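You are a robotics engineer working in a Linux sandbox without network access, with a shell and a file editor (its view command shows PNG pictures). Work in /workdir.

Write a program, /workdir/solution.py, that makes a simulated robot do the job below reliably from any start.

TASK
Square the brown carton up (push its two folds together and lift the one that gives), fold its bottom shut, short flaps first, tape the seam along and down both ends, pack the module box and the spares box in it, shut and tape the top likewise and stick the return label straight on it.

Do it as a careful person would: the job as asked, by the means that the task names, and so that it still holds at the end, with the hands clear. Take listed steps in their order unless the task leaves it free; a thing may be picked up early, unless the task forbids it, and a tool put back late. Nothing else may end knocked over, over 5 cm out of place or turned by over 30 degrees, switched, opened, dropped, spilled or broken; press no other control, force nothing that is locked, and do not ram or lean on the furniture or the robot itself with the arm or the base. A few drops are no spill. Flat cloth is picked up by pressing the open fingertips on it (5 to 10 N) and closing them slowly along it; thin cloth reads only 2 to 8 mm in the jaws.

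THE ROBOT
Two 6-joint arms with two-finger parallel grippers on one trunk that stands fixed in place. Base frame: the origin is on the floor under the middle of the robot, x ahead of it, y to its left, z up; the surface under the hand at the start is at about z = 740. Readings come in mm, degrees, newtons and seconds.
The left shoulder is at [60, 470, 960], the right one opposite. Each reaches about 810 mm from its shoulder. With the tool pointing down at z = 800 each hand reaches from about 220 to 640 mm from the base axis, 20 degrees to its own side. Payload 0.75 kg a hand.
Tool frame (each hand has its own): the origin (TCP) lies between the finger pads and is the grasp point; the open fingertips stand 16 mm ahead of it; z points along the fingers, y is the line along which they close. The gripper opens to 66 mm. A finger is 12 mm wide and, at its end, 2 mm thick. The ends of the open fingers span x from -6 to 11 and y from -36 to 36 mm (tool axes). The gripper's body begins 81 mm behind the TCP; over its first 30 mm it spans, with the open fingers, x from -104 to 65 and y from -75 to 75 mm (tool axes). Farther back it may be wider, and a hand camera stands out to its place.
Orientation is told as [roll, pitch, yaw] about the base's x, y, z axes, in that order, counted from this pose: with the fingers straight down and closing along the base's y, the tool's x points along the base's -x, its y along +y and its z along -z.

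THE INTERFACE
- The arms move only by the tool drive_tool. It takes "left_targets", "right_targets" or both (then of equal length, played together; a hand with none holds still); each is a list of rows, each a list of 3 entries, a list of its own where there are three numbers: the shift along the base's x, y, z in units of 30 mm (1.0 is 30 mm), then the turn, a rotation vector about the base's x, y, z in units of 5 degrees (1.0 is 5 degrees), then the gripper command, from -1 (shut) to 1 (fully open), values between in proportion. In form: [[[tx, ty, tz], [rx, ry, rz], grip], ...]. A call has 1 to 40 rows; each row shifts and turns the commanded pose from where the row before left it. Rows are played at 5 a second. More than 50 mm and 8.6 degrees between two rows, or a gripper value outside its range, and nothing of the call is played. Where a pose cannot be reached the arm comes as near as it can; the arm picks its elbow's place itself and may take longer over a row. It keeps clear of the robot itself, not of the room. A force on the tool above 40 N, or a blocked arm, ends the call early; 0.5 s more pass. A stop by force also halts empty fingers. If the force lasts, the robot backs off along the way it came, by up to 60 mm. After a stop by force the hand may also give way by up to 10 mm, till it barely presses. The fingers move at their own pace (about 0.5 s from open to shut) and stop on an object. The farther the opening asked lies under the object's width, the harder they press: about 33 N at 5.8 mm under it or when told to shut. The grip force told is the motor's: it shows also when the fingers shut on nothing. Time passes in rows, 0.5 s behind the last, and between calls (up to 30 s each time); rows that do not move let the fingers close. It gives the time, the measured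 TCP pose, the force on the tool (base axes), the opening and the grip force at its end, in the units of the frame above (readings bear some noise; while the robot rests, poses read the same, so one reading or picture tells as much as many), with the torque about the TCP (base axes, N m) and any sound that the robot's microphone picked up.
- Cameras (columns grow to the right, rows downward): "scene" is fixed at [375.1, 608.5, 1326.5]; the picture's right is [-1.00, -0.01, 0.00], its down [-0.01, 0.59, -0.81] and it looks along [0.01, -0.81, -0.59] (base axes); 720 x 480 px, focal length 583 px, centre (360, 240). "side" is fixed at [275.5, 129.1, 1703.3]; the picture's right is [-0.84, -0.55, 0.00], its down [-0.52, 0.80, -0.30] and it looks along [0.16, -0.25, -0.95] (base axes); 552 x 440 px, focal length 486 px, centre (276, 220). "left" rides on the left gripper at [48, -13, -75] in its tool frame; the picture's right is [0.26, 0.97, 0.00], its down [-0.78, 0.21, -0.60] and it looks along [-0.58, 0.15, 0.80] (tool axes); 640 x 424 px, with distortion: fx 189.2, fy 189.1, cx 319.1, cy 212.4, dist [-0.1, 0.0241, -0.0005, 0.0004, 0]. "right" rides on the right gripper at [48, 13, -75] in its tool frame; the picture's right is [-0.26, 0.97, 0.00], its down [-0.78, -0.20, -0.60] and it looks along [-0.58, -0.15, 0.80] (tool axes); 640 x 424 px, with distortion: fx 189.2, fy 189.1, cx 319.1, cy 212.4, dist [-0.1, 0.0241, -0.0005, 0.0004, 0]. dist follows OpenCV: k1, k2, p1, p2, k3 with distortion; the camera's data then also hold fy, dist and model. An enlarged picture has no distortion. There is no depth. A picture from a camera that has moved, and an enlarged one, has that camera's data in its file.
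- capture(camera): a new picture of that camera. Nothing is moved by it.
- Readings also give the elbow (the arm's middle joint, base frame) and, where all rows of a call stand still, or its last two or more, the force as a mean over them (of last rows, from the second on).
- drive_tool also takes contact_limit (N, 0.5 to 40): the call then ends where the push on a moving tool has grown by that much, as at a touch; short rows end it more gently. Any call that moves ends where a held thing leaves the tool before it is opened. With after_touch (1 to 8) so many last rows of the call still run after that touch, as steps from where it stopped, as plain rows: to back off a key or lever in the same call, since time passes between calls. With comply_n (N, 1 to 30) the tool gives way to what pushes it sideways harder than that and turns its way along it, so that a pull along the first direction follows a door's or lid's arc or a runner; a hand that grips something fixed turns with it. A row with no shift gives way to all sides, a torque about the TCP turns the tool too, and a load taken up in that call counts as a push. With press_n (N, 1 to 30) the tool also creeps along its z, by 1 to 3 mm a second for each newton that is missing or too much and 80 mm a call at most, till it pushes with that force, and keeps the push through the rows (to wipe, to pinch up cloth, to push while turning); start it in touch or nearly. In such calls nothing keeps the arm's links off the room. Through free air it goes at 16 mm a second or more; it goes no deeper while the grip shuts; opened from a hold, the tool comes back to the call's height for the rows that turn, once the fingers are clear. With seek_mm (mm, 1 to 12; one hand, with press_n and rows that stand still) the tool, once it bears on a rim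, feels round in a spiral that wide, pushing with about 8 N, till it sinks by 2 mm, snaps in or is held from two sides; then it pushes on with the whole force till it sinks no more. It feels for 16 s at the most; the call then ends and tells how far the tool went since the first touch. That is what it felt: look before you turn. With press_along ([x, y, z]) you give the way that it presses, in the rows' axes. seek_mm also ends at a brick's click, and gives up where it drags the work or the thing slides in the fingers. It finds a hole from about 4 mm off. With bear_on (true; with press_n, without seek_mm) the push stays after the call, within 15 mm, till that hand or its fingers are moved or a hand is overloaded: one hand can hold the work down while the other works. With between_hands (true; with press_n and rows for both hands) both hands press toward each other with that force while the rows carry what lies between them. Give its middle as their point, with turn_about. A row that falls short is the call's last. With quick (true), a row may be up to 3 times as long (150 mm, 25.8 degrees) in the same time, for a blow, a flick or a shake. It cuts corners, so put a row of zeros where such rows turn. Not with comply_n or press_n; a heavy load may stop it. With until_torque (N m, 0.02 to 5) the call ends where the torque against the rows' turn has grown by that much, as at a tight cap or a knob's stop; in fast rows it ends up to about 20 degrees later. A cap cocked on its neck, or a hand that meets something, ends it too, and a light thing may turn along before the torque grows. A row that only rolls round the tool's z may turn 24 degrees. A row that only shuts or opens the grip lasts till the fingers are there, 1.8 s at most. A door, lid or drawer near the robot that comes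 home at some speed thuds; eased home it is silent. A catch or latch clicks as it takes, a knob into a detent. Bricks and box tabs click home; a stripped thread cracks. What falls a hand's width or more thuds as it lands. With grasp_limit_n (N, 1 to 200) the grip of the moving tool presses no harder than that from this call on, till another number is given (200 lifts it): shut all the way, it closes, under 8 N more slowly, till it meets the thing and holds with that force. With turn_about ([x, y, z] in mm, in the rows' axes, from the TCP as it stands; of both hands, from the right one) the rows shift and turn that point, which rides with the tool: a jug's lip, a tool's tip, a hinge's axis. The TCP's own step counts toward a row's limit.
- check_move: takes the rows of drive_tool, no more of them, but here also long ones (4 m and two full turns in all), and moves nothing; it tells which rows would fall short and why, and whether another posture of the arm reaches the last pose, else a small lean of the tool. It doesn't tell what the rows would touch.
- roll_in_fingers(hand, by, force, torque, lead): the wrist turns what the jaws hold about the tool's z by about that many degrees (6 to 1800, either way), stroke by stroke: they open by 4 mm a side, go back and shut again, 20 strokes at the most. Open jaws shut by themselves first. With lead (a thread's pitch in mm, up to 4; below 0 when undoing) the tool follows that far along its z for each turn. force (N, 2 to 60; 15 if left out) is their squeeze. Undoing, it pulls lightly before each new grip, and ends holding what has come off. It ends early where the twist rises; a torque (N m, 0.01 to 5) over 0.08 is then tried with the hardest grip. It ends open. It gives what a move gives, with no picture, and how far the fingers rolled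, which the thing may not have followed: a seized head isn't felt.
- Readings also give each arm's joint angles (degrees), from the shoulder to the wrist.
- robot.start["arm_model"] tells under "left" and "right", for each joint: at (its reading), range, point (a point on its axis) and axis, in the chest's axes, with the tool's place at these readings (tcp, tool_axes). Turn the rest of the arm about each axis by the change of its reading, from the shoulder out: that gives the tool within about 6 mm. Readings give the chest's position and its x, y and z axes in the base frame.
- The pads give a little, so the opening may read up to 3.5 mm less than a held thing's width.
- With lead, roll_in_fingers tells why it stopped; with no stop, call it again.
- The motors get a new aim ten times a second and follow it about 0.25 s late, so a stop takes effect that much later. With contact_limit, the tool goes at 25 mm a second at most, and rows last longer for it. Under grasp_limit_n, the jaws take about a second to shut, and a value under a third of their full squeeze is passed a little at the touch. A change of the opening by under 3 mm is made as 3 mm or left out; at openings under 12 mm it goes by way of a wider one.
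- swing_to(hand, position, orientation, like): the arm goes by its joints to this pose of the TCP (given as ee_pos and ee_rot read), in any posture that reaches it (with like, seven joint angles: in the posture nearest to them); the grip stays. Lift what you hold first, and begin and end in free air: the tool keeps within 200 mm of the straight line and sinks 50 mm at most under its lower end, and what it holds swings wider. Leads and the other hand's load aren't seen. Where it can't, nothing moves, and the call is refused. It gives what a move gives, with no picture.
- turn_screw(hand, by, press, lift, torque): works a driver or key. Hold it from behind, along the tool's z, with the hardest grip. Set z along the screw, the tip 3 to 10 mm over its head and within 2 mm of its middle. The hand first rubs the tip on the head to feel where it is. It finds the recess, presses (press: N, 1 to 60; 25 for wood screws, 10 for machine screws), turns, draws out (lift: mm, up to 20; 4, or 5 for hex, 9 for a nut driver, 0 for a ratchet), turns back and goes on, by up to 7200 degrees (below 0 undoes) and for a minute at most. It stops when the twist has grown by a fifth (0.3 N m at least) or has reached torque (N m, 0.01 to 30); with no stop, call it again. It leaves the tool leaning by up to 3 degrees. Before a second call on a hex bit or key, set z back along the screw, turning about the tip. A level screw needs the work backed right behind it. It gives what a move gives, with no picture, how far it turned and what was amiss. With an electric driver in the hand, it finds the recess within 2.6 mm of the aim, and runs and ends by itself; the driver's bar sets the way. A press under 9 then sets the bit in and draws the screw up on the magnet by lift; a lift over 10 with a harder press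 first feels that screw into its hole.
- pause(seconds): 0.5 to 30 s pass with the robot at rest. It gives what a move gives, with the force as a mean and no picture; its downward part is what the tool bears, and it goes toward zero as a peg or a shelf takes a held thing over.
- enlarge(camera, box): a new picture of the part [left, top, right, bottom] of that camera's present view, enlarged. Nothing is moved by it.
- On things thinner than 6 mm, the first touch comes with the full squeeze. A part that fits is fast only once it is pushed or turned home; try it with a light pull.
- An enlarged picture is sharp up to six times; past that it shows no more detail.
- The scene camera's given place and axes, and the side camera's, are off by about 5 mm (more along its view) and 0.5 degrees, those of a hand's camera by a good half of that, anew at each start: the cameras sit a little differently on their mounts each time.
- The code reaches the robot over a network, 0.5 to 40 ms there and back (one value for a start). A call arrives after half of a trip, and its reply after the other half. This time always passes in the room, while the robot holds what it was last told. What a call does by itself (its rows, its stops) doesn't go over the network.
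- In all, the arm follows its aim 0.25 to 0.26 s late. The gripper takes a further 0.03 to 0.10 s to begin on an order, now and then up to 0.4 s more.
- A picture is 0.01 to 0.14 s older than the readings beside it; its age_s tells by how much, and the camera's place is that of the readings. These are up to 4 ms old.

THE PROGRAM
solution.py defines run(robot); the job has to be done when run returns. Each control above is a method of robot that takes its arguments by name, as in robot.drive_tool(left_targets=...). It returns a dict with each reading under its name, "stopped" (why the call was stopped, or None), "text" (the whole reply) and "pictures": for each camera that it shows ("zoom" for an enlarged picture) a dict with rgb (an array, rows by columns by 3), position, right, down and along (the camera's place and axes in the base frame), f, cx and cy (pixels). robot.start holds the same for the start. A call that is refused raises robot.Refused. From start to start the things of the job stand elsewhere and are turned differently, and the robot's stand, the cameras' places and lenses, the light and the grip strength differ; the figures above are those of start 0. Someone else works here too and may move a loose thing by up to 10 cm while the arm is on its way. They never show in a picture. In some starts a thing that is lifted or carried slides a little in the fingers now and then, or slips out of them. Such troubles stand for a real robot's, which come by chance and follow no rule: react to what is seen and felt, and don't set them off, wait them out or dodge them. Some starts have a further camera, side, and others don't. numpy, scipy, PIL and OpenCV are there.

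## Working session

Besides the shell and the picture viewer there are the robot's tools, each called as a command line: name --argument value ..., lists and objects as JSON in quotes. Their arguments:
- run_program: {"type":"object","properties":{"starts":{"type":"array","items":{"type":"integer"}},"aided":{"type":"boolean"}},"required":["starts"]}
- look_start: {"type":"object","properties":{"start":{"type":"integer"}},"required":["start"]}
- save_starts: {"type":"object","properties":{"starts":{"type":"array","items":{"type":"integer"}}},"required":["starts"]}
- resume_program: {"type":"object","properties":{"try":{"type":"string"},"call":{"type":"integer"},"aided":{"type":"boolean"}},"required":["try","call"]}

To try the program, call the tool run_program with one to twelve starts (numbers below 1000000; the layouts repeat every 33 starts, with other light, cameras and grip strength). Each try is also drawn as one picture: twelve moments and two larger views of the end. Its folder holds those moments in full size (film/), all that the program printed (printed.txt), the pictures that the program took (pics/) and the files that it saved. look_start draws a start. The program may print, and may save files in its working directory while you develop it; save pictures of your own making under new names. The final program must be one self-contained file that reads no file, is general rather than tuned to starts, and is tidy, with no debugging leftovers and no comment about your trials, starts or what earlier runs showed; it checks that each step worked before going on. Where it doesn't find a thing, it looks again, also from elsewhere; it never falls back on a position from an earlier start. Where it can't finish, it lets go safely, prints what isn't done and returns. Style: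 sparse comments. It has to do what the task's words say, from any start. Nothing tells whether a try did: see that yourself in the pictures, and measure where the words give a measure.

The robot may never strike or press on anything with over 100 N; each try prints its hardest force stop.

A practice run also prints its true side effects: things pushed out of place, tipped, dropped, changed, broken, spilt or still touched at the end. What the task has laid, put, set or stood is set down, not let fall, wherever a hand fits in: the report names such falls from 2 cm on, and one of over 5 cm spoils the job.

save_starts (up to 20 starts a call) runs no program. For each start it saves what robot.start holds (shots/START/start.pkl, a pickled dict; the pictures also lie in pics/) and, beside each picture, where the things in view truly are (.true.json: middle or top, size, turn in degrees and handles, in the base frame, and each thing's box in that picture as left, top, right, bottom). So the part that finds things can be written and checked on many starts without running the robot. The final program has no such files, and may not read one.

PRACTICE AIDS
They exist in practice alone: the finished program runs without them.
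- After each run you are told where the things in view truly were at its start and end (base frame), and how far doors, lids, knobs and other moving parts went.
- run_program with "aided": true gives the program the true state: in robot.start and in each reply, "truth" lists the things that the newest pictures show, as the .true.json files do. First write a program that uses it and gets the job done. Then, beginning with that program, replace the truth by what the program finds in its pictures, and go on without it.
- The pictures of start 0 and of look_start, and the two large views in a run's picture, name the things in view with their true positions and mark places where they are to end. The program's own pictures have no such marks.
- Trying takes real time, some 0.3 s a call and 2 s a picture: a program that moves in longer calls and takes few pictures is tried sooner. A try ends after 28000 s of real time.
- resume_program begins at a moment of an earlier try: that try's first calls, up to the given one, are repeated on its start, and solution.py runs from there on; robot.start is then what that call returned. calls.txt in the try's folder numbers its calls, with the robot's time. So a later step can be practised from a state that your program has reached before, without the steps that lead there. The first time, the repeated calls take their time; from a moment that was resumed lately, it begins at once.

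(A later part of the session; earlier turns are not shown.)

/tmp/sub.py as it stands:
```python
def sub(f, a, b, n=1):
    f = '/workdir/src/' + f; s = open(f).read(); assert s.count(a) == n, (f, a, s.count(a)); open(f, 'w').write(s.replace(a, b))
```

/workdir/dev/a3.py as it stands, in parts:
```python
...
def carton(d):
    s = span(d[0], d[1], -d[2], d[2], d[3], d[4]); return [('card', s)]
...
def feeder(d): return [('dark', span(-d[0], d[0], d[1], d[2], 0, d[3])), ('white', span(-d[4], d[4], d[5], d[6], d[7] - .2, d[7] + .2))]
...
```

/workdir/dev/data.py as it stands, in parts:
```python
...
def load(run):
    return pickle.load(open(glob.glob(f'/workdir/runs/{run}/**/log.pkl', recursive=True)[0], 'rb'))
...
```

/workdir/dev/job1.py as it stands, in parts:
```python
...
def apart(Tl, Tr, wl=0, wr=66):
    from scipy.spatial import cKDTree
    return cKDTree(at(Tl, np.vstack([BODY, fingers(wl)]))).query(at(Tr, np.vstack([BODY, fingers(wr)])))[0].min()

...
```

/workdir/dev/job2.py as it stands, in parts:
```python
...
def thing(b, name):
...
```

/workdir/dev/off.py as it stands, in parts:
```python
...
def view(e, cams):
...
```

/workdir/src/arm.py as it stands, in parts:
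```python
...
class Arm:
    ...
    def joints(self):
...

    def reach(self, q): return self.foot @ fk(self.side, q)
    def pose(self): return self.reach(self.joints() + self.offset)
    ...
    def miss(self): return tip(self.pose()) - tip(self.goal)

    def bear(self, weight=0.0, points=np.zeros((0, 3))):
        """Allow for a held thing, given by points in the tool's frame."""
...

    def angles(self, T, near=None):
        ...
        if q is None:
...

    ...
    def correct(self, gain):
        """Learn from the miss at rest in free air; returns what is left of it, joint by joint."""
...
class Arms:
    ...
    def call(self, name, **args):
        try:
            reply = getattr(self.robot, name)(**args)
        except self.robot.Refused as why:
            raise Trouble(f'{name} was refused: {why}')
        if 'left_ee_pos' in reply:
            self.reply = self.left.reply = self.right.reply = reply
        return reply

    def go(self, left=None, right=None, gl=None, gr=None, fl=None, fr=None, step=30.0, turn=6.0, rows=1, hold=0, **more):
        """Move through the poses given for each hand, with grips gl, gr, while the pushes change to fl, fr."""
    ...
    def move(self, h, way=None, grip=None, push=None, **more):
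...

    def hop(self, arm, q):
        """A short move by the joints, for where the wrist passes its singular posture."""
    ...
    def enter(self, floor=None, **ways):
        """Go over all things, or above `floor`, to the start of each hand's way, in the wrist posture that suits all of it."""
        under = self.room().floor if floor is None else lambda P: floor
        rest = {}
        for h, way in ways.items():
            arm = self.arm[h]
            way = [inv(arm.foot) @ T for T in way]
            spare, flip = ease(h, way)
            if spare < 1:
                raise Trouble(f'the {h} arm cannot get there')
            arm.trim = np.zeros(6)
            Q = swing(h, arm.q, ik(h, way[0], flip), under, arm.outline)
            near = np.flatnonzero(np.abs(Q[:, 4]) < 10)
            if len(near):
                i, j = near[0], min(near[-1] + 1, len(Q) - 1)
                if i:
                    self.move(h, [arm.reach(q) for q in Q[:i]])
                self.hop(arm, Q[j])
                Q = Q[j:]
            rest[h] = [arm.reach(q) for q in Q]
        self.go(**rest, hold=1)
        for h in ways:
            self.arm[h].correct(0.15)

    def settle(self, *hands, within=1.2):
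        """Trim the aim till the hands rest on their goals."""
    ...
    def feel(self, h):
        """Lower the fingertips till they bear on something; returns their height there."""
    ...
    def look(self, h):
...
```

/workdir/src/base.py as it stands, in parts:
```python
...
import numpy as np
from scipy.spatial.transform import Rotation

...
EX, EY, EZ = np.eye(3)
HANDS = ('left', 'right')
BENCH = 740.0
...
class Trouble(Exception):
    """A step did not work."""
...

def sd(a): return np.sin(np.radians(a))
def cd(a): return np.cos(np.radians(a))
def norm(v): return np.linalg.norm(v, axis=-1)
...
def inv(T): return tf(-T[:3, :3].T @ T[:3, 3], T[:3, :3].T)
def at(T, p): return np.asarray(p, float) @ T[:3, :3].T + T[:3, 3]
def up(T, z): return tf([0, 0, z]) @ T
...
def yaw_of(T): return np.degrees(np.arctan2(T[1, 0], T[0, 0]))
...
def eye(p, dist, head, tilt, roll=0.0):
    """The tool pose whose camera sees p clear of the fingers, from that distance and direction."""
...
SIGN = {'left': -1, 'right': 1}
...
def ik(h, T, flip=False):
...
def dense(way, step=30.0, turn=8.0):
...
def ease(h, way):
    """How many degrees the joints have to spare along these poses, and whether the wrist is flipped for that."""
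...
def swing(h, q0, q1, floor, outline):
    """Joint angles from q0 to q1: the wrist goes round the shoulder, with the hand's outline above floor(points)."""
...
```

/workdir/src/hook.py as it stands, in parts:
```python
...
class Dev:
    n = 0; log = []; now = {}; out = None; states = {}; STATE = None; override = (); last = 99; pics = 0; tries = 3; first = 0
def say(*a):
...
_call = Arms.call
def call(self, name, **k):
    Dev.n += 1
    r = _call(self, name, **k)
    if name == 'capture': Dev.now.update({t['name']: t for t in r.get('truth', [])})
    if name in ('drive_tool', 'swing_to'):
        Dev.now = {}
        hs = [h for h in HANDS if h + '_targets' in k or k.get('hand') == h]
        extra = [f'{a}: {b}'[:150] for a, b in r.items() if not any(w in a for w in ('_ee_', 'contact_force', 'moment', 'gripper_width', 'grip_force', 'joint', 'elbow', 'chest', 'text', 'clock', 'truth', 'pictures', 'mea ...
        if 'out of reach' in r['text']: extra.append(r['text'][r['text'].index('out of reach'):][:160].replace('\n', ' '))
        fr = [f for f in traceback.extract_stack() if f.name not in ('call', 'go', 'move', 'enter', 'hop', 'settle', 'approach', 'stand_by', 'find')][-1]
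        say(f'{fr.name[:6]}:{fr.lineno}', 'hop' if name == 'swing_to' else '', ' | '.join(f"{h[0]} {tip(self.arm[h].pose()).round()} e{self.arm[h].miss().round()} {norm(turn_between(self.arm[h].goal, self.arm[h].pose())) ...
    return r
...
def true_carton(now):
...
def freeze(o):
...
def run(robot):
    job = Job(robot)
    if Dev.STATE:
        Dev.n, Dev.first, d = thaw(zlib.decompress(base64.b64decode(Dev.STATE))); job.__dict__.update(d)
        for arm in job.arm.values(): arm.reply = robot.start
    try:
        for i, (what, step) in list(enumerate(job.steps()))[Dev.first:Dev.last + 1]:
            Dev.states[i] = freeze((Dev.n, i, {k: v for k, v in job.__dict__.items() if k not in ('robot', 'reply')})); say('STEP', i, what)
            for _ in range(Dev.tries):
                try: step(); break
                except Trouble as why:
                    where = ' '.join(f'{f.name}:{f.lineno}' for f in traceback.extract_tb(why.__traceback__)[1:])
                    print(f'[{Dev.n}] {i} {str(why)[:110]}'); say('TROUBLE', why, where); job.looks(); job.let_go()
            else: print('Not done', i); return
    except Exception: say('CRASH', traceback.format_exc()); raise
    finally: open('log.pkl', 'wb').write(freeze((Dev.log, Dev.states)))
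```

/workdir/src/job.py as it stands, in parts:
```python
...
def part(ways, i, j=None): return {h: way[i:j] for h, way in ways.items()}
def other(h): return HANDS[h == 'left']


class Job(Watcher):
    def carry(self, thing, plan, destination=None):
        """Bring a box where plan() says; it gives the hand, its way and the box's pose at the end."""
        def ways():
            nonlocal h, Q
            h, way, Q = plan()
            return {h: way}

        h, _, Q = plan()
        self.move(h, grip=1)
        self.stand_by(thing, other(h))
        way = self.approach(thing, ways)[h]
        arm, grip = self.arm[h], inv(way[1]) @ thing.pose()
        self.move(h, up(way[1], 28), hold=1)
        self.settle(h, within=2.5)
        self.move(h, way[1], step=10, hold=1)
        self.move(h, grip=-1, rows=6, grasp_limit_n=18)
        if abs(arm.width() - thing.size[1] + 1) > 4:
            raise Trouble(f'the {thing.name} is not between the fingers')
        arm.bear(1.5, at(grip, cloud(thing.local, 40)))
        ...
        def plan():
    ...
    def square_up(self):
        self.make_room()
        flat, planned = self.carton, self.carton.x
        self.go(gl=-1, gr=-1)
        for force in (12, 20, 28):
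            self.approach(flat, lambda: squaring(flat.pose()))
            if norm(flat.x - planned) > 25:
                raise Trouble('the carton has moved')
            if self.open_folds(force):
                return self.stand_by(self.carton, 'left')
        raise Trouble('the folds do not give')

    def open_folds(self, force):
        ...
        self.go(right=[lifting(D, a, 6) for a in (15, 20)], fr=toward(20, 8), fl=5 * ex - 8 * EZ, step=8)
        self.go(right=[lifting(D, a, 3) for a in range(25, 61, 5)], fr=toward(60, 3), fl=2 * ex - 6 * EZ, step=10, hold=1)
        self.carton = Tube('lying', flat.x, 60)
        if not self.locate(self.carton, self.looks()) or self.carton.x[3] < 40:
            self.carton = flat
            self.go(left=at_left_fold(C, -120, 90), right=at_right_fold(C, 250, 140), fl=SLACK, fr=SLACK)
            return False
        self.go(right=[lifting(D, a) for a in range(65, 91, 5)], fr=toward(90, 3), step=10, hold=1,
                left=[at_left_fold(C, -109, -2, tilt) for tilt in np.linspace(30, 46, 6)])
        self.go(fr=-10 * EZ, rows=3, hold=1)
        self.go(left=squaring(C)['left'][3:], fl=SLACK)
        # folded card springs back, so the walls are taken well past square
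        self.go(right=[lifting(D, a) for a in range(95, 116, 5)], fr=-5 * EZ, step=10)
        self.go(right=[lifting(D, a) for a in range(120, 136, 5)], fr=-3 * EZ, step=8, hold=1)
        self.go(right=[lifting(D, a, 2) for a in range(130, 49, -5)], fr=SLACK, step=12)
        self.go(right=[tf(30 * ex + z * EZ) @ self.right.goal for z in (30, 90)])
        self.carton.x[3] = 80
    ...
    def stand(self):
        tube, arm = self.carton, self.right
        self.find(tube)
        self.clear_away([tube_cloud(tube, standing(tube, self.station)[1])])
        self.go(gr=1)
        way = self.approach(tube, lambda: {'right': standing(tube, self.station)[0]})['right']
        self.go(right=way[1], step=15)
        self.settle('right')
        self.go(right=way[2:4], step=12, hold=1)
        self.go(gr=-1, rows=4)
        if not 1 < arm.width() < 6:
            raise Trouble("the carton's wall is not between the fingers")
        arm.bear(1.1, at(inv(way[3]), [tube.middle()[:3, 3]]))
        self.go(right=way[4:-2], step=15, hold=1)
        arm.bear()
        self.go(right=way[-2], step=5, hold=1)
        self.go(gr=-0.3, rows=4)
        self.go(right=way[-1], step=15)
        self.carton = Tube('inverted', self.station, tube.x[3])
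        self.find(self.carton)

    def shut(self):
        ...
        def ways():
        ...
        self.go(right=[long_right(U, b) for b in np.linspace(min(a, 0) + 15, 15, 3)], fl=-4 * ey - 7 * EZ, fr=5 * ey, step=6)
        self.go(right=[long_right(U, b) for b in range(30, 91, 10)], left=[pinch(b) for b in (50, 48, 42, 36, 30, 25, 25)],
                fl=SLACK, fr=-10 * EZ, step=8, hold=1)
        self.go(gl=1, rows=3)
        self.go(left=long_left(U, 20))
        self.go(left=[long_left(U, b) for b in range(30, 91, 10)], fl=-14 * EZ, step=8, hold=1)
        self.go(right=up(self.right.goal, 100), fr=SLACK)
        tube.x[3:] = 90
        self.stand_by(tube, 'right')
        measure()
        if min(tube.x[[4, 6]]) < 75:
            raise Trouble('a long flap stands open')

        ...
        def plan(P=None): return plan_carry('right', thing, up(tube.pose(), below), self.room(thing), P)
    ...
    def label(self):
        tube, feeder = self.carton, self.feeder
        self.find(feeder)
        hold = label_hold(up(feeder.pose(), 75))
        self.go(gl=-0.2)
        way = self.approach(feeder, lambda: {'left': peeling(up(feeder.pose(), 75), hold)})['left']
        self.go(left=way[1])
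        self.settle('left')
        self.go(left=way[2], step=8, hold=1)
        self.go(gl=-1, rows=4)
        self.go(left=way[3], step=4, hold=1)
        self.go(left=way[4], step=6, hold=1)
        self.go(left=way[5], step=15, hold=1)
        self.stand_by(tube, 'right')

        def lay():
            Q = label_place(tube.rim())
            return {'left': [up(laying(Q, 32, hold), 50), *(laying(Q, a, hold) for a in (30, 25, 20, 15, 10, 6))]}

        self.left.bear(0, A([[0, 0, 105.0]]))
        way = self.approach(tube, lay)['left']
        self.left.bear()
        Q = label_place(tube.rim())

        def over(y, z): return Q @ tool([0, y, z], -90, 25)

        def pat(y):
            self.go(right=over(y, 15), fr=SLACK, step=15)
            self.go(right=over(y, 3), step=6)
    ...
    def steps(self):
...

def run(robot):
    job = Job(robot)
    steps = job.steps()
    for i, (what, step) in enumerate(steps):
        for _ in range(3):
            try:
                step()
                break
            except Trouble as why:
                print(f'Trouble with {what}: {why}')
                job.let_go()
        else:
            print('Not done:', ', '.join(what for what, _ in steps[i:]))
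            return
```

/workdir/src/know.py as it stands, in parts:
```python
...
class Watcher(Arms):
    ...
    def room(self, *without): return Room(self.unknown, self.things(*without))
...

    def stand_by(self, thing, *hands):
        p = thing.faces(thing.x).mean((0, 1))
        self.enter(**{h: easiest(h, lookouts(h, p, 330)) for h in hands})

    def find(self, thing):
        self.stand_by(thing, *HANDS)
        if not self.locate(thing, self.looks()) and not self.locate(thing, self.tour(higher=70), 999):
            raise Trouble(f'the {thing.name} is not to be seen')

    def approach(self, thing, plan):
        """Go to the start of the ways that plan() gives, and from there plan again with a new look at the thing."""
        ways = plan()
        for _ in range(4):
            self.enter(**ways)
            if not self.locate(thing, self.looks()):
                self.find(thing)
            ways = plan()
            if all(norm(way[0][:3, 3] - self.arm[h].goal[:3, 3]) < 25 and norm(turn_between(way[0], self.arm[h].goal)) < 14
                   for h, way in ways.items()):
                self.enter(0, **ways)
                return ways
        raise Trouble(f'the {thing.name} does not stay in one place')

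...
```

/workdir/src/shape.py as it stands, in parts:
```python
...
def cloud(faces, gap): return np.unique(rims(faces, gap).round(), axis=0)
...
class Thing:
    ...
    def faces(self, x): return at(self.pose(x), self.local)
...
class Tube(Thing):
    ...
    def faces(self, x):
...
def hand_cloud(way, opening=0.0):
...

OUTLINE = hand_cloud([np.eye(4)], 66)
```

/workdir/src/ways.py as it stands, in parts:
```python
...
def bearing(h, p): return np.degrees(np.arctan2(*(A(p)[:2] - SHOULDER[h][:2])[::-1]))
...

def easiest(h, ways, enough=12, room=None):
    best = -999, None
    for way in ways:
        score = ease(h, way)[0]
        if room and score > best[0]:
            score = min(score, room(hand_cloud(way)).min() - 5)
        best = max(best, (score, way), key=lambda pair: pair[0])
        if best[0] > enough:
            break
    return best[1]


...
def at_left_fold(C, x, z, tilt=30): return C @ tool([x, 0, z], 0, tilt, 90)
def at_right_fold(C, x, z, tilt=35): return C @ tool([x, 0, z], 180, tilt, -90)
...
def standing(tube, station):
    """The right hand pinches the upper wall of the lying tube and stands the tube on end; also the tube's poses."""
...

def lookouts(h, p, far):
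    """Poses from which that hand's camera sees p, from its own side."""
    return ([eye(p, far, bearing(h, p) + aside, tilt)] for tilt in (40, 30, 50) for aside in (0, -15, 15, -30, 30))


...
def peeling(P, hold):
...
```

```bash
cd /workdir; cat > L <<'E'
#!/bin/bash
# L run from [to]
awk -v a=${2:-0} -v b=${3:-9999} '{n=substr($1,2)+0; if (n>=a && n<=b) print}' runs/$1*/log.txt | grep -v "tour:" | sed -e 's/ 0d / /g; s/-0\b/0/g; s/ w0.0//g; s/w66.0/o/g; s/w65.[0-9]/o/g; s/(the readings are.*//' | cut -c1-${W:-200}
E
chmod +x L; ./L 086_start28 56; echo; ./L 086_start3 100
```

```text
[56] drag:1287 l [263 -79 822] e[-1 -2 1] F[-3 6 2] | r [356 -336 822] e[0 0 -1] F[6 4 -4]
[57] drag:1288 l [261 -76 767] e[-2 2 2] F[0 -2 4] | r [354 -336 766] e[-2 0 -1] F[2 1 4]
[58] drag:1289 l [261 -77 755] e[-3 1 4] F[-5 9 10] | r [356 -336 754] e[0 0 1] F[-3 -4 17]
[59] drag:1290 l [261 -77 754] e[-2 0 3] F[0 1 13] | r [356 -336 754] e[0 0 1] 1d F[-1 -2 22]
[60] drag:1292 l [261 -77 754] e[-3 1 0] F[1 -2 1] | r [356 -336 755] e[0 0 1] F[4 4 4]
[61] drag:1293 l [253 -123 752] e[1 2 -2] 1d F[-5 15 10] | r [327 -389 756] e[2 1 1] 1d F[7 3 3]
[62] drag:1294 l [250 -120 805] e[-4 2 -7] 1d F[2 -4 -6] | r [327 -390 814] e[0 -1 -1] F[0 0 -8]
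[63] drag:1296 l [292 -166 945] e[1 1 1] F[-7 20 -3] | r [230 -355 945] e[0 0 1] 1d F[6 3 1]
[66] SEE carton [338 -212 -94] m0.93 n168 err [-4 -1 1] z740 a2 up1.00
[67] square:1314 l [292 -166 945] e[1 1 1] F[-3 10 -1] | r [229 -354 945] e[-1 0 1] F[3 4 2]
[68] square:1316 l [344 -90 826] e[-1 3 -4] F[3 -3 2] | r [321 -474 828] e[-1 -2 -2] F[-5 4 2]
[71] SEE carton [338 -212 -93] m0.88 n121 err [-5 -1 1] z740 a2 up1.00
[72] square:1316 l [344 -89 825] e[0 3 -5] 1d F[6 -9 -2] | r [323 -474 828] e[-1 -2 -2] F[-7 3 2]
[73] open_f:1329 l [343 -102 769] e[0 0 1] F[-8 12 4] | r [322 -468 761] e[-2 -1 -1] F[-2 0 4]
[74] open_f:1330 l [343 -104 768] e[-1 -2 0] F[-9 13 4] | r [326 -467 762] e[2 0 0] 1d F[2 -1 -6]
[75] open_f:1330 l [343 -103 767] e[-1 0 -1] F[7 -12 -4] | r [324 -467 763] e[0 1 1] F[7 -2 -8]
[76] open_f:1330 l [343 -103 767] e[-1 0 -1] F[7 -11 -4] | r [321 -466 761] e[-3 1 -1] 1d F[-1 1 2]
[77] open_f:1331 l [346 -104 741] e[2 0 3] F[-8 13 8] | r [322 -466 743] e[-2 0 -1] F[-5 1 5]
[78] open_f:1332 l [347 -105 741] e[3 -1 3] F[-5 11 14]
[79] feel:832 r [322 -466 742] e[-2 0 -1] F[-9 2 10]
[80] feel:832 r [322 -466 742] e[-2 0 1] 1d F[-11 1 18]
[81] open_f:1334 r [324 -463 750] e[0 -2 0] F[5 -2 -9]
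[82] open_f:1335 r [325 -457 750] e[1 -1 1] 1d F[6 -3 -5]
[83] open_f:1336 r [324 -455 749] e[0 1 -1] F[6 -2 -6]
[84] open_f:1336 r [325 -457 750] e[0 -1 0] F[-2 1 -3]
[85] open_f:1336 r [325 -456 750] e[1 0 1] F[-2 1 -4]
[86] open_f:1337 r [325 -448 749] e[0 0 -1] F[3 -3 -5]
[87] open_f:1338 l [347 -105 741] e[3 -2 3] 1d F[1 6 14] | r [324 -447 750] e[-1 1 0] 1d F[6 -10 -2]
[88] open_f:1339 r [324 -446 767] e[-1 -1 0] 1d F[6 -10 -8]
[89] open_f:1340 l [347 -105 741] e[3 -2 3] 1d F[-1 12 15] | r [323 -444 769] e[-2 1 2] 1d F[3 -17 -6]
[90] open_f:1341 l [347 -105 741] e[3 -2 3] 1d F[4 2 14] | r [321 -441 799] e[-4 5 0] 1d F[-2 -5 -6]
[91] open_f:1342 l [347 -105 741] e[3 -2 3] 1d F[4 -4 10] | r [326 -383 869] e[-3 0 -1] 1d F[5 -5 -4]
[94] SEE carton lying [347 -202 -92 57 0 0 0 0] m0.65 n22 err [0 7 0 1 0 0 0 0] z744 a56 up1.00
[95] open_f:1348 l [346 -104 741] e[3 0 3] 1d F[4 -7 1] | r [328 -312 885] e[-4 1 -1] 1d F[0 -3 -6]
[96] open_f:1350 r [329 -313 884] e[-3 0 -2] 1d F[0 -1 7]
[97] open_f:1351 l [350 -1 926] e[1 1 -4] 1d F[1 -1 -6]
[98] open_f:1353 r [333 -250 873] e[-3 4 0] 1d F[-5 0 9]
[99] open_f:1354 r [337 -212 845] e[-1 2 0] F[-2 -5 9]
[100] open_f:1355 r [324 -402 854] e[-3 1 -1] 1d F[-7 3 2]
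[101] open_f:1356 r [322 -434 944] e[-3 0 -1] 1d F[0 1 -6]
[102] square:1320 l [299 -104 1012] e[0 1 1] F[-7 15 -6]
[102] STEP 2 standing it on end
[103] stand:1362 l [299 -106 1012] e[1 0 2] F[-4 12 -4] | r [252 -305 1012] e[0 -1 1] 1d F[4 4 2]
[106] SEE carton lying [344 -210 -93 79 0 0 0 0] m0.94 n221 err [-2 1 0 -1 0 0 0 0] z740 a79 up1.00
[107] stand:1364 r [251 -304 1011] e[-1 0 1] F[0 2 0] o
[108] stand:1365 r [209 -230 965] e[-2 0 -1] F[3 -7 2] o
[111] SEE carton lying [344 -210 -93 79 0 0 0 0] m0.94 n203 err [-2 1 0 -1 0 0 0 0] z740 a79 up1.00
[112] stand:1365 r [209 -230 965] e[-2 1 -1] F[1 -6 2] o
[113] stand:1366 r [217 -230 904] e[-1 1 1] F[-1 1 3] o
[114] stand:1367 r [218 -230 903] e[0 0 -1] 1d F[-2 7 -6] o
[115] stand:1368 r [334 -238 899] e[0 -1 -3] 1d F[-3 -5 5] o
[116] stand:1369 r [335 -238 899] e[1 0 -3] F[-2 -3 0] w2.5
[117] stand:1373 r [441 -151 908] e[1 -13 1] 9d F[12 10 -1] w2.5 stopped: stopped in row 23 (left hand): the arm was blocked (hand on the other arm); the commanded pose is now the measured one
[117] TROUBLE stopped in row 23 (left hand): the arm was blocked (hand on the other arm); the commanded pose is now the measured one stand:1373 go:751 check:770

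[100] open_f:1330 r [264 -428 763] e[0 0 1] F[3 -3 -7]
[101] open_f:1331 l [372 -77 741] e[2 1 3] F[-10 14 8] | r [267 -426 744] e[2 0 0] 1d F[-3 0 5]
[102] open_f:1332 l [372 -78 741] e[2 0 3] F[-5 5 13]
[103] feel:832 r [268 -426 743] e[2 0 0] F[-2 0 5]
[104] feel:832 r [267 -426 741] e[2 0 0] F[-3 2 4]
[105] feel:832 r [266 -425 740] e[1 0 1] F[-2 3 5]
[106] feel:832 r [267 -425 740] e[1 0 2] F[-6 -2 22]
[107] open_f:1334 r [268 -422 750] e[1 -1 1] 1d F[3 -2 -9]
[108] open_f:1335 r [270 -416 750] e[2 0 2] 1d F[1 -2 0]
[109] open_f:1336 r [266 -415 747] e[-2 1 -1] 1d F[0 1 4]
[110] open_f:1336 r [267 -416 749] e[-1 0 1] F[-1 1 -7]
[111] open_f:1336 r [267 -417 748] e[-1 -1 0] F[-1 0 3]
[112] open_f:1337 r [269 -408 747] e[-2 0 -1] F[-1 -2 0]
[113] open_f:1338 l [372 -78 741] e[2 0 3] F[-3 14 15] | r [270 -404 748] e[0 4 0] 1d F[1 -1 4]
[114] open_f:1339 r [274 -405 767] e[3 1 1] 1d F[3 -6 -8]
[115] open_f:1340 l [373 -78 741] e[3 0 3] F[-5 28 16] | r [274 -402 770] e[2 3 5] 2d F[-2 -22 -7]
[116] open_f:1341 l [373 -80 741] e[2 -2 3] 1d F[2 6 12] | r [271 -400 800] e[0 5 2] 1d F[0 1 -8]
[117] open_f:1342 l [372 -80 741] e[2 -2 3] F[-5 8 10] | r [292 -346 870] e[3 0 2] 1d F[0 -2 -6]
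[120] SEE carton lying [339 -182 -107 60 0 0 0 0] m0.26 n33 LOST err [-1 -4 0 58 0 0 0 0] z740 a2 up1.00
[121] open_f:1346 l [375 -65 824] e[1 2 -6] 1d F[10 -12 -5] | r [271 -423 883] e[5 -2 3] 1d F[2 0 -5]
[122] square:1316 l [374 -65 826] e[0 2 -4] F[12 -14 -3] | r [264 -433 829] e[0 -2 -1] F[5 -4 -3]
[125] SEE carton [342 -179 -107] m0.92 n128 err [1 -1 0] z740 a2 up1.00
[126] square:1316 l [375 -62 824] e[-2 3 -6] F[13 -18 -4] | r [267 -429 831] e[2 -1 1] F[6 -2 -3]
[127] open_f:1329 l [372 -74 771] e[-2 0 3] F[-10 13 3] | r [264 -422 760] e[-3 2 -2] 1d F[-4 0 4]
[128] open_f:1330 l [375 -75 769] e[1 -1 1] 1d F[-5 5 3] | r [268 -425 762] e[1 -1 0] F[0 0 -7]
[129] open_f:1330 l [374 -74 767] e[1 0 -1] F[-11 14 3] | r [269 -425 762] e[2 -1 0] 1d F[2 0 -5]
[130] open_f:1330 r [265 -424 762] e[-2 0 0] F[3 -3 -8]
[131] open_f:1331 l [376 -75 741] e[2 0 3] F[-12 14 9] | r [267 -423 744] e[0 -1 0] F[-4 1 5]
[132] open_f:1332 l [376 -76 741] e[3 -1 3] 1d F[0 2 16]
[133] feel:832 r [267 -423 742] e[0 -1 -1] F[-4 1 4]
[134] feel:832 r [267 -423 741] e[0 -1 0] F[-3 0 6]
[135] feel:832 r [267 -423 740] e[0 -1 0] F[-4 0 10]
[136] feel:832 r [267 -423 740] e[0 -1 2] F[-8 -5 24]
[137] open_f:1334 r [267 -418 749] e[-2 -1 0] F[3 -1 -10]
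[138] open_f:1335 r [268 -412 749] e[-2 1 1] F[2 -1 -5]
[139] open_f:1336 r [272 -414 746] e[2 -1 -1] F[-2 1 4]
[140] open_f:1336 r [271 -412 748] e[0 1 1] 1d F[4 -2 -8]
[141] open_f:1336 r [270 -412 747] e[-1 0 -1] F[-3 2 4]
[142] open_f:1337 r [273 -406 747] e[0 -1 -1] 1d F[-2 0 2]
[143] open_f:1338 l [376 -76 741] e[3 -1 3] 1d F[-2 11 15] | r [274 -403 748] e[2 2 0] 1d F[0 -3 2]
[144] open_f:1339 r [274 -401 767] e[0 1 2] 1d F[1 -6 -9]
[145] open_f:1340 l [377 -76 742] e[4 -1 4] 1d F[4 -3 -1] | r [274 -398 771] e[0 4 6] 2d F[3 -3 -2] stopped: stopped in row 11 (left hand): the force on the tool passed its limit at 40 N 
[145] TROUBLE stopped in row 11 (left hand): the force on the tool passed its limit at 40 N 
```

```bash
cd /workdir; grep -l "pop" runs/*/solution.py | wc -l; sed -n 1,26p runs/039_start28/log.txt | cut -c1-220; ls runs | tr '\n' ' ' | cut -c1-1500
```

```text
43
[1] TRUE C[ 359 -160  742] y-90 t0 bb=0 bt=0 fb=0 ft=0 lb=0 lw=2 rw=2
[1] B [ 358. -230.  746.] X [-0.01 -1.    0.  ] Y [ 1.   -0.01  0.  ] 2.0 res 0.8
[2] l [358 -35 841] e[-2 1 1] 1d F[-6 8 2] w0.0 | r [ 355 -426 838] e[-2 -0 -2] 0d F[-4 1 2] w0.0
[3] l [360 -52 770] e[-0 0 -0] 1d F[-6 9 4] w0.0 | r [ 355 -416 763] e[-3 -1 -2] 0d F[ 1 -2 4] w0.0
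[4] r [ 357 -414 763] e[-0 1 -2] 0d F[ 2 -2 -7] w0.0
[5] r [ 357 -414 764] e[-0 1 -1] 0d F[-1 1 -7] w0.0
[6] r [ 357 -415 765] e[-0 0 0] 0d F[-2 1 -8] w0.0
[7] l [359 -53 742] e[-1 -1 2] 1d F[-5 8 4] w0.0 | r [ 359 -411 751] e[ 2 -0 2] 1d F[-4 -1 4] w0.0
[8] l [359 -52 739] e[-1 0 -1] 1d F[-3 4 10] w0.0
[9] r [ 359 -404 750] e[ 2 -1 1] 1d F[ 5 -2 -0] w0.0
[10] r [ 357 -402 749] e[-1 1 0] 0d F[ 3 -1 3] w0.0
[11] r [ 357 -402 748] e[-1 1 -1] 0d F[-6 0 4] w0.0
[12] r [ 358 -402 748] e[ 1 1 -0] 0d F[-6 2 2] w0.0
[13] r [ 360 -397 749] e[ 2 -1 0] 0d F[ 3 -3 1] w0.0
[14] l [359 -53 739] e[-0 -0 -1] 1d F[-3 10 11] w0.0 | r [ 358 -394 749] e[0 3 0] 1d F[ 6 -5 -2] w0.0
[15] r [ 356 -393 766] e[-2 1 0] 1d F[ 7 -8 -9] w0.0
[16] l [359 -53 739] e[-0 -0 -1] 1d F[-0 11 10] w0.0 | r [ 354 -391 768] e[-3 3 2] 1d F[ 2 -12 -5] w0.0
[17] TRUE C[ 359 -153  742] y-91 t0 bb=0 bt=0 fb=0 ft=0 lb=0 lt=0 lw=10 rb=-0 rt=-0 rw=10
[17] B [ 357. -222.  756.] X [-0.03 -1.   -0.  ] Y [ 1.   -0.03  0.  ] 10.0 res 0.7
[18] r [ 352 -385 798] e[-1 1 0] 1d F[ 6 -10 -5] w0.0 | l [359 -53 739] e[-0 -0 -1] 1d F[-1 8 13] w0.0
[19] r [ 353 -325 868] e[-1 -0 -1] 0d F[ 5 -4 -4] w0.0 | l [359 -53 739] e[-0 -0 -1] 0d F[1 1 8] w0.0
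[20] TRUE C[ 360 -155  744] y-91 t1 bb=0 bt=0 fb=0 ft=0 lb=0 lt=0 lw=59 rb=-0 rt=-0 rw=59
[20] B [ 359. -190.  806.] X [-0.01 -1.    0.01] Y [ 1.   -0.01  0.  ] 59.2 res 0.7
[21] l [363 -54 752] e[ 1 -2 12] 1d F[-2 4 22] w0.0 | r [ 356 -253 885] e[-1 1 -0] 0d F[-1 -2 -2] w0.0
[22] r [ 356 -254 884] e[-0 0 -0] 0d F[-3 -1 9] w0.0
[23] TRUE C[ 362 -154  748] y-92 t3 bb=0 bt=0 fb=0 ft=0 lb=0 lt=0 lw=94 rb=-0 rt=-0 rw=94
003_start6 004_start1 005_start28 006_start27 006_start28 007_start28 008_start28 009_start28 010_start28 011_start28 012_start28 013_start28 014_start27 014_start28 015_start28 016_start28 017_start28 018_start28 019_start28 020_start28 021_start28 022_start28 023_start28 024_start28 025_start28 026_start28 027_start28 028_start28 029_start28 030_start28 031_start28 032_start28 033_start28 034_start28 035_start28 036_start28 037_start28 038_start28 039_start28 040_start28 041_start28 042_start28 043_start28 044_start28 045_start28 046_start28 047_start28 048_start28 049_start28 050_start28 051_start28 052_start28 053_start28 054_start28 055_start28 056_start28 057_start28 058_start28 059_start28 060_start28 061_start28 062_start28 063_start28 064_start28 065_start28 066_start28 067_start28 068_start28 069_start28 070_start28 071_start28 072_start28 073_start28 074_start28 075_start28 076_start28 077_start28 078_start28 079_start28 080_start28 081_start0 081_start11 081_start16 081_start19 081_start2 081_start24 081_start27 081_start3 081_start5 081_start8 082_start28 082_start3 083_start3 084_start3 085_start28 085_start3 086_start28 086_start3 
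```

```bash
cd /workdir/src; PYTHONPATH=/tmp python3 - <<'E'
from sub import sub
sub('hook.py', '''def run(robot):
    job = Job(robot)''', '''def keep(job): Dev.states[Dev.n] = freeze((Dev.n, Dev.i, {k: v for k, v in job.__dict__.items() if k not in ('robot', 'reply')}))
def marked(name):
    f = getattr(Job, name)
    def g(self, *a, **k):
        if Dev.n not in Dev.states: keep(self)
        say('MARK', name); return f(self, *a, **k)
    setattr(Job, name, g)
for _name in ('open_folds', 'shut', 'tape', 'put_gun', 'let_go'): marked(_name)
def run(robot):
    job = Job(robot)''')
sub('hook.py', '''        for i, (what, step) in list(enumerate(job.steps()))[Dev.first:Dev.last + 1]:
            Dev.states[i] = freeze((Dev.n, i, {k: v for k, v in job.__dict__.items() if k not in ('robot', 'reply')})); say('STEP', i, what)
''', '''        for i, (what, step) in list(enumerate(job.steps()))[Dev.first:Dev.last + 1]:
            Dev.i = i; keep(job); say('STEP', i, what)
            if i == Dev.first and Dev.instead: step = lambda: Dev.instead(job)
''')
sub('hook.py', 'tries = 3; first = 0', 'tries = 3; first = 0; instead = None')
sub('hook.py', "    if name == 'capture': Dev.now", "    Dev.reply = r\n    if name == 'capture': Dev.now")
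E
cd ..; cat > b.sh <<'E'
#!/bin/bash
# b.sh "python settings" [run call]  -> solution.py with hooks; with run+call embeds the state for resume
cd /workdir/src; cat base.py view.py shape.py see.py arm.py ways.py plan.py know.py job.py hook.py > ../solution.py; echo "$1" >> ../solution.py
if [ -n "$2" ]; then python3 - "$2" "$3" <<'P'
import sys, pickle, zlib, base64, glob
S = pickle.load(open(glob.glob(f'/workdir/runs/{sys.argv[1]}*/log.pkl')[0], 'rb'))[1]
s = [s for s in S.values() if pickle.loads(s)[0] == int(sys.argv[2])][0]
open('/workdir/solution.py', 'a').write(f'Dev.STATE = {base64.b64encode(zlib.compress(s))!r}\n'); print('resume at call', pickle.loads(s)[0])
P
fi
python3 -m py_compile ../solution.py; python3 -m pyflakes ../solution.py 2>/dev/null | grep -v "imported but\|redefinition"
E
cat > /tmp/x.py <<'E'
Dev.tries = 1; Dev.override = ('lying','inverted','upright'); Dev.last = 1
def probe(self, force):
    flat, C = self.carton, self.carton.pose()
    ex = C[:3, 0]
    self.go(left=at_left_fold(C, -110, 28), right=at_right_fold(C, 256, 22))
    self.settle(*HANDS)
    self.go(left=at_left_fold(C, -109, -2), right=at_right_fold(C, 254, 4), step=4, hold=1)
    self.go(fl=-5 * EZ, rows=3)
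    D = up(C, self.feel('right') - BENCH - 0.5)
    self.go(right=at_right_fold(D, 249, 9), step=4, hold=1)
    self.go(right=at_right_fold(D, 244, 9), step=4, hold=1)
    self.settle('right', within=0.8)
    self.go(right=at_right_fold(D, 236, 9), step=4, hold=1)
    self.go(fl=5 * ex - 5 * EZ, fr=-6 * ex, rows=5, hold=1)
    self.go(right=at_right_fold(D, 233, 26), step=4, hold=1)
    for f in (6, 6, 8, 10, 12, 12, 14, 16, 18, 20, 22, 24):
        self.go(fl=(2 + 0.5 * f) * ex - 5 * EZ, fr=-f * ex, rows=2, hold=2)
        r = Dev.reply; self.look('scene'); t = true_carton(Dev.now)
        say(f, [(k, v) for k, v in r.items() if 'mean' in k], [(norm(a.miss()).round(1), (a.angles(a.foot @ a.aim) - a.joints()).round(2)) for a in (self.left, self.right)], t and t[1])
        if t and t[1] > 6: break
    raise Trouble('end')
Job.open_folds = probe
E
./b.sh "$(cat /tmp/x.py)" 086_start3 26
```

```text
resume at call 26
```

resume_program --try "086_start3" --call 26 --aided true

```text
start 3: the program ran to its end; ended at 156 s after 69 calls; force stops 0; side effects: rc carton is still touched; rc carton right is still touched; rc carton back is still touched; picture: runs/087_start3/film.png
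truly, at the start (base frame, mm): brown carton middle [384.0, -143.0, 742.0], turned -80.0 degrees; module box middle [240.0, 130.0, 755.0], turned -74.0 degrees; brown carton inside top [342.0, -151.0, 813.0], turned -80.0 degrees; spares box middle [359.0, 167.0, 756.0], turned -24.0 degrees; return label middle [470.0, 93.0, 815.0], turned -104.0 degrees; label feeder middle [502.0, 85.0, 777.0], turned -104.0 degrees; brown carton left bottom flap middle [300.0, -128.0, 748.0], turned to 0.0 degrees (shut 90.0, open 0.0); brown carton front bottom flap middle [301.0, -158.0, 742.0], turned to 0.0 degrees (shut 90.0, open 0.0); brown carton left wall middle [378.0, -114.0, 748.0], turned to 2.0 degrees (shut 90.0, open 0.0); brown carton left top flap middle [457.0, -100.0, 748.0], turned to 0.0 degrees (shut 90.0, open 0.0); brown carton back bottom flap middle [326.0, -296.0, 751.0], turned to 0.0 degrees (shut 90.0, open 0.0); brown carton back wall middle [409.0, -281.0, 751.0], turned to 178.0 degrees (shut 90.0, open 0.0); brown carton front top flap middle [466.0, -128.0, 742.0], turned to 0.0 degrees (shut 90.0, open 0.0); brown carton back top flap middle [491.0, -266.0, 751.0], turned to 0.0 degrees (shut 90.0, open 0.0); power socket middle [325.0, 360.0, 749.0], turned 3.0 degrees; guide pin middle [390.0, 360.0, 753.0], turned -87.0 degrees
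truly, at the end (base frame, mm): brown carton middle [341.0, -181.0, 742.0], turned -107.0 degrees; module box middle [240.0, 130.0, 755.0], turned -74.0 degrees; brown carton inside top [301.0, -169.0, 813.0], turned -107.0 degrees; spares box middle [359.0, 167.0, 756.0], turned -24.0 degrees; return label middle [470.0, 93.0, 815.0], turned -104.0 degrees; brown carton left wall middle [350.0, -151.0, 758.0], turned to 9.9 degrees (shut 90.0, open 0.0); brown carton right wall middle [291.0, -343.0, 754.0], turned to 9.9 degrees (shut 90.0, open 0.0); brown carton back wall middle [300.0, -313.0, 770.0], turned to 170.1 degrees (shut 90.0, open 0.0); brown carton left top flap middle [427.0, -175.0, 758.0], turned to 0.0 degrees (shut 90.0, open 0.0); brown carton left bottom flap middle [274.0, -128.0, 758.0], turned to 0.0 degrees (shut 90.0, open 0.0); brown carton right bottom flap middle [215.0, -320.0, 754.0], turned to 0.0 degrees (shut 90.0, open 0.0); brown carton back bottom flap middle [220.0, -288.0, 770.0], turned to 0.0 degrees (shut 90.0, open 0.0); brown carton front top flap middle [421.0, -206.0, 742.0], turned to 0.0 degrees (shut 90.0, open 0.0); brown carton front bottom flap middle [261.0, -157.0, 742.0], turned to 0.0 degrees (shut 90.0, open 0.0); brown carton back top flap middle [380.0, -338.0, 770.0], turned to 0.0 degrees (shut 90.0, open 0.0); label feeder middle [502.0, 85.0, 777.0], turned -104.0 degrees
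truly, parts that move: brown carton left bottom flap turns from 90 (shut) to 0 (open) degrees: 0 at the start, 0 to 0 on the way, 0 at the end; brown carton front bottom flap turns from 90 (shut) to 0 (open) degrees: 0 at the start, 0 to 0 on the way, 0 at the end; brown carton left wall turns from 90 (shut) to 0 (open) degrees: 2 at the start, 2 to 9.9 on the way, 9.9 at the end; brown carton left top flap turns from 90 (shut) to 0 (open) degrees: 0 at the start, 0 to 0 on the way, 0 at the end; brown carton back bottom flap turns from 90 (shut) to 0 (open) degrees: 0 at the start, 0 to 0 on the way, 0 at the end; brown carton back wall turns from 90 (shut) to 0 (open) degrees: 178 at the start, 170.1 to 178 on the way, 170.1 at the end; brown carton front top flap turns from 90 (shut) to 0 (open) degrees: 0 at the start, 0 to 0 on the way, 0 at the end; brown carton back top flap turns from 90 (shut) to 0 (open) degrees: 0 at the start, 0 to 0 on the way, 0 at the end
[92] 1 end
Not done 1
```

```bash
cd /workdir; ls runs | tail -1; W=330 ./L 087 112
```

```text
087_start3
```

```bash
cd /workdir; W=330 ./L 087 76 | sed 's/array//g'
```

```text
[76] feel:832 r [266 -428 740] e[1 0 -1] F[-2 -1 9]
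[77] feel:832 r [266 -428 740] e[1 0 0] F[-2 0 14]
[78] feel:832 r [266 -428 740] e[1 0 2] 1d F[-6 -3 26]
[79] probe:1802 r [266 -423 748] e[-1 0 0] F[3 -2 -8]
[80] probe:1803 r [268 -418 749] e[0 0 1] F[3 -3 -4]
[81] probe:1804 r [267 -417 747] e[-1 2 -2] 1d F[-4 1 3]
[82] probe:1804 r [269 -420 749] e[2 -1 1] F[-1 0 -7]
[83] probe:1804 r [265 -418 748] e[-3 1 -1] F[1 0 4]
[84] probe:1805 r [265 -409 746] e[-5 2 -3] 1d F[0 0 0]
[85] probe:1806 l [374 -84 741] e[3 -3 3] 1d F[-10 22 14] | r [265 -409 746] e[-5 3 -2] 1d F[0 -7 -1]
[86] probe:1807 r [270 -409 765] e[-1 0 0] F[1 -10 -8]
[87] probe:1809 l [374 -84 741] e[3 -3 3] 1d F[-8 20 13] | r [269 -409 765] e[-2 0 0] F[0 -9 -9]
[88] 6 [('left_mean force', [-8.76, 19.49, 13.97]), ('right_mean force', [0.75, -9.56, -8.35])] [(np.float64(5.3), ([1.76, 0.31, 0.35, 0.17, 0.63, 0.05])), (np.float64(1.9), ([1.18, 0.67, 0.09, 0.18, 1.25, 0.34]))] 2.0
[89] probe:1809 l [374 -84 741] e[3 -3 3] 1d F[-7 19 14] | r [269 -409 765] e[-2 0 0] F[1 -11 -8]
[90] 6 [('left_mean force', [-8.17, 18.54, 13.71]), ('right_mean force', [0.21, -9.72, -8.0])] [(np.float64(5.3), ([1.76, 0.31, 0.35, 0.17, 0.63, 0.05])), (np.float64(2.1), ([1.26, 0.69, 0.13, 0.23, 1.15, 0.49]))] 2.0
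[91] probe:1809 l [374 -85 741] e[3 -3 3] 1d F[-6 17 13] | r [269 -407 766] e[-2 1 1] 1d F[-1 -11 -6]
[92] 8 [('left_mean force', [-5.93, 17.44, 13.34]), ('right_mean force', [-1.39, -11.11, -3.78])] [(np.float64(5.6), ([2.11, 0.2 , 0.23, 0.39, 0.75, 0.23])), (np.float64(2.4), ([1.53, 0.68, 0.1 , 0.21, 1.1 , 0.59]))] 9.9
[92] TROUBLE end square_up:1319 probe:1813
[95] MARK let_go
```

```bash
cd /workdir/src; PYTHONPATH=/tmp python3 - <<'E'
from sub import sub
sub('base.py', 'from scipy.spatial.transform import Rotation', 'from scipy.spatial import cKDTree\nfrom scipy.spatial.transform import Rotation')
sub('shape.py', '''OUTLINE = hand_cloud([np.eye(4)], 66)
''', '''OUTLINE = hand_cloud([np.eye(4)], 66)


def arm_cloud(h, Q, outline=OUTLINE):
    """Points on the whole arm at each of these joint angles."""
    out = []
    for T, P, _ in (chain(h, q) for q in Q):
        links = np.vstack([np.linspace(P[0], P[2], 7), np.linspace(P[2], P[3], 7)])
        out += [at(T, outline), (links[:, None] + 40 * np.vstack([np.eye(3), -np.eye(3)])).reshape(-1, 3)]
    return np.vstack(out)


def swept(h, way, outline=OUTLINE):
    return arm_cloud(h, [q for q in (ik(h, T) for T in dense(way, 40, 15)) if q is not None], outline)


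def gap(P, Q): return min(cKDTree(P).query(Q, distance_upper_bound=100)[0].min(), 100)
''')
sub('ways.py', '''def easiest(h, ways, enough=12, room=None):
    best = -999, None
    for way in ways:
        score = ease(h, way)[0]
        if room and score > best[0]:
            score = min(score, room(hand_cloud(way)).min() - 5)
''', '''def easiest(h, ways, enough=12, room=None, avoid=None):
    """The first way with enough to spare in the joints, and to the room and the points to avoid; or else the best."""
    best = -999, None
    for way in ways:
        score = ease(h, way)[0]
        if room and score > best[0]:
            score = min(score, room(hand_cloud(way)).min() - 5)
        if avoid is not None and score > max(best[0], 0):
            score = min(score, gap(avoid, swept(h, way)) / 4)
''')
sub('ways.py', '''def lookouts(h, p, far):
    """Poses from which that hand's camera sees p, from its own side."""
    return ([eye(p, far, bearing(h, p) + aside, tilt)] for tilt in (40, 30, 50) for aside in (0, -15, 15, -30, 30))
''', '''def lookouts(h, p):
    """Poses from which that hand's camera sees p, from its own side."""
    return ([eye(p, far, bearing(h, p) + SIGN[h] * aside, tilt)]
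            for far in (330, 400, 470) for tilt in (40, 50, 30, 60) for aside in (0, 15, -15, 30, -30))
''')
sub('know.py', '''    def stand_by(self, thing, *hands):
        p = thing.faces(thing.x).mean((0, 1))
        self.enter(**{h: easiest(h, lookouts(h, p, 330)) for h in hands})

    def find(self, thing):
        self.stand_by(thing, *HANDS)
''', '''    def lookout(self, h, thing, avoid=None):
        return easiest(h, lookouts(h, thing.faces(thing.x).mean((0, 1))), 12, self.room(), avoid)

    def stand_by(self, h, thing, way=()):
        """Bring that hand where it sees the thing and leaves the other one free to go its way."""
        busy = self.arm[other(h)]
        self.enter(**{h: self.lookout(h, thing, swept(busy.side, way or [busy.goal], busy.outline))})

    def find(self, thing):
        h = HANDS[int(thing.x[1] > 0)]
        first = self.lookout(h, thing)
        self.enter(**{h: first, other(h): self.lookout(other(h), thing, swept(h, first))})
''')
sub('know.py', '''    def approach(self, thing, plan):
        """Go to the start of the ways that plan() gives, and from there plan again with a new look at the thing."""
        ways = plan()
        for _ in range(4):
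            self.enter(**ways)
''', '''    def approach(self, thing, plan, idle=None):
        """Go to the start of the ways that plan() gives, and from there plan again with a new look at the thing."""
        ways = plan()
        for _ in range(4):
            if idle:
                busy = self.arm[other(idle)]
                ways[idle] = self.lookout(idle, thing, swept(busy.side, ways[busy.side], busy.outline))
            self.enter(**ways)
''')
sub('job.py', '''def other(h): return HANDS[h == 'left']
''', '')
sub('base.py', '''def sd(a)''', '''def other(h): return HANDS[h == 'left']
def sd(a)''')
sub('job.py', '''        self.stand_by(thing, other(h))
        way = self.approach(thing, ways)[h]''', '''        way = self.approach(thing, ways, other(h))[h]''')
sub('job.py', '''            if self.open_folds(force):
                return self.stand_by(self.carton, 'left')''', '''            if self.open_folds(force):
                return''')
sub('job.py', '(12, 20, 28)', '(13, 19, 25)')
sub('job.py', '''lambda: {'right': standing(tube, self.station)[0]})['right']''', '''lambda: {'right': standing(tube, self.station)[0]}, 'left')['right']''')
sub('job.py', '''        self.go(gr=1)
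        way = self.approach(tube, lambda: {'right': standing''', '''        self.go(gr=1)
        arm.bear(0, at(inv(standing(tube, self.station)[0][3]), cloud(tube.faces(tube.x), 40)))
        way = self.approach(tube, lambda: {'right': standing''') if 0 else None
sub('job.py', "self.stand_by(tube, 'right')", "self.stand_by('right', tube)", 2)
sub('job.py', '''        self.stand_by('right', tube)

        def lay():''', '''
        def lay():''')
sub('job.py', "way = self.approach(tube, lay)['left']", "way = self.approach(tube, lay, 'right')['left']")
sub('job.py', "lambda: {'left': peeling(up(feeder.pose(), 75), hold)})['left']", "lambda: {'left': peeling(up(feeder.pose(), 75), hold)}, 'right')['left']")
sub('job.py', '''        self.go(left=at_left_fold(C, -109, -2), right=at_right_fold(C, 254, 4), step=4, hold=1)
        self.go(fl=-8 * EZ, rows=3)
        D = up(C, self.feel('right') - BENCH - 0.5)
        self.go(right=at_right_fold(D, 249, 9), step=4, hold=1)
        self.go(right=at_right_fold(D, 244, 8.5), step=4, hold=1)
        self.settle('right', within=0.8)
        self.go(right=at_right_fold(D, 236, 8.5), step=4, hold=1)
        self.go(fl=6 * ex - 8 * EZ, fr=-6 * ex, rows=5, hold=1)
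        self.go(right=at_right_fold(D, 233, 26), step=4, hold=1)
        self.go(fl=0.7 * force * ex - 8 * EZ, fr=-force * ex, rows=force // 3, hold=2)
''', '''        self.go(left=at_left_fold(C, -109, 4), right=at_right_fold(C, 254, 4), step=4, hold=1)
        C, D = (up(C, self.feel(h) - BENCH - 0.5) for h in HANDS)
        self.go(left=at_left_fold(C, -109, 0), right=at_right_fold(D, 249, 9), fl=-8 * EZ, step=4, hold=1)
        self.go(right=at_right_fold(D, 244, 8), step=4, hold=1)
        self.settle('right', within=0.8)
        self.go(right=at_right_fold(D, 236, 8), step=4, hold=1)
        self.go(fl=4 * ex - 8 * EZ, fr=-6 * ex, rows=5, hold=1)
        self.go(right=at_right_fold(D, 233, 26), step=4, hold=1)
        self.go(fl=0.6 * force * ex - 8 * EZ, fr=-force * ex, rows=force // 3, hold=2)
''')
sub('job.py', "at_left_fold(C, -109, -2, tilt)", "at_left_fold(C, -109, 0, tilt)")
sub('arm.py', '''        rest = {}
        for h, way in ways.items():
            arm = self.arm[h]
            way = [inv(arm.foot) @ T for T in way]
            spare, flip = ease(h, way)
            if spare < 1:
                raise Trouble(f'the {h} arm cannot get there')
            arm.trim = np.zeros(6)
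            Q = swing(h, arm.q, ik(h, way[0], flip), under, arm.outline)
            near = np.flatnonzero(np.abs(Q[:, 4]) < 10)
            if len(near):
                i, j = near[0], min(near[-1] + 1, len(Q) - 1)
                if i:
                    self.move(h, [arm.reach(q) for q in Q[:i]])
                self.hop(arm, Q[j])
                Q = Q[j:]
            rest[h] = [arm.reach(q) for q in Q]
        self.go(**rest, hold=1)
        for h in ways:
            self.arm[h].correct(0.15)
''', '''        paths = {}
        for h, way in ways.items():
            arm = self.arm[h]
            way = [inv(arm.foot) @ T for T in way]
            spare, flip = ease(h, way)
            if spare < 1:
                raise Trouble(f'the {h} arm cannot get there')
            arm.trim = np.zeros(6)
            paths[h] = swing(h, arm.q, ik(h, way[0], flip), under, arm.outline)
        for hands in self.order(paths):
            rest = {}
            for h in hands:
                arm, Q = self.arm[h], paths[h]
                near = np.flatnonzero(np.abs(Q[:, 4]) < 10)
                if len(near):
                    i, j = near[0], min(near[-1] + 1, len(Q) - 1)
                    if i:
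                        self.move(h, [arm.reach(q) for q in Q[:i]])
                    self.hop(arm, Q[j])
                    Q = Q[j:]
                rest[h] = [arm.reach(q) for q in Q]
            self.go(**rest, hold=1)
        for h in ways:
            self.arm[h].correct(0.15)

    def order(self, paths):
        """Whether the arms go these paths together or one after the other, so that they keep apart."""
        if len(paths) < 2:
            return [list(paths)]
        P = {h: [arm_cloud(h, [q], self.arm[h].outline) for q in [*Q[::2], Q[-1]]] for h, Q in paths.items()}
        whole = {h: np.vstack(P[h]) for h in HANDS}
        if gap(*whole.values()) > 40:
            return [HANDS]
        h = max(HANDS, key=lambda h: min(gap(whole[h], P[other(h)][0]), gap(whole[other(h)], P[h][-1])))
        return [[h], [other(h)]]
''')
sub('hook.py', '''    return r
Arms.call = call''', '''        if fr.name in Dev.watch and not Dev.now:
            Dev.n += 1; t = true_carton({t['name']: t for t in _call(self, 'capture', camera='scene')['truth']})
            if t: say('   true', t[0][:3, 3].round(), f'yaw{yaw_of(t[0]):.0f} rise{np.degrees(np.arcsin(t[0][2, 0])):.0f} a{t[1]:.0f}', *(f'{k}{v[1]:.0f}' for k, v in t[2].items() if abs(v[1]) > 3))
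    return r
Arms.call = call''')
sub('hook.py', 'instead = None', 'instead = None; watch = ()')
sub('hook.py', "'stand_by', 'find')", "'stand_by', 'find', 'feel')")
E
cd ..; ./b.sh "Dev.tries = 1; Dev.override = ('lying','inverted','upright')" 086_start28 102
```

```text
resume at call 102
```

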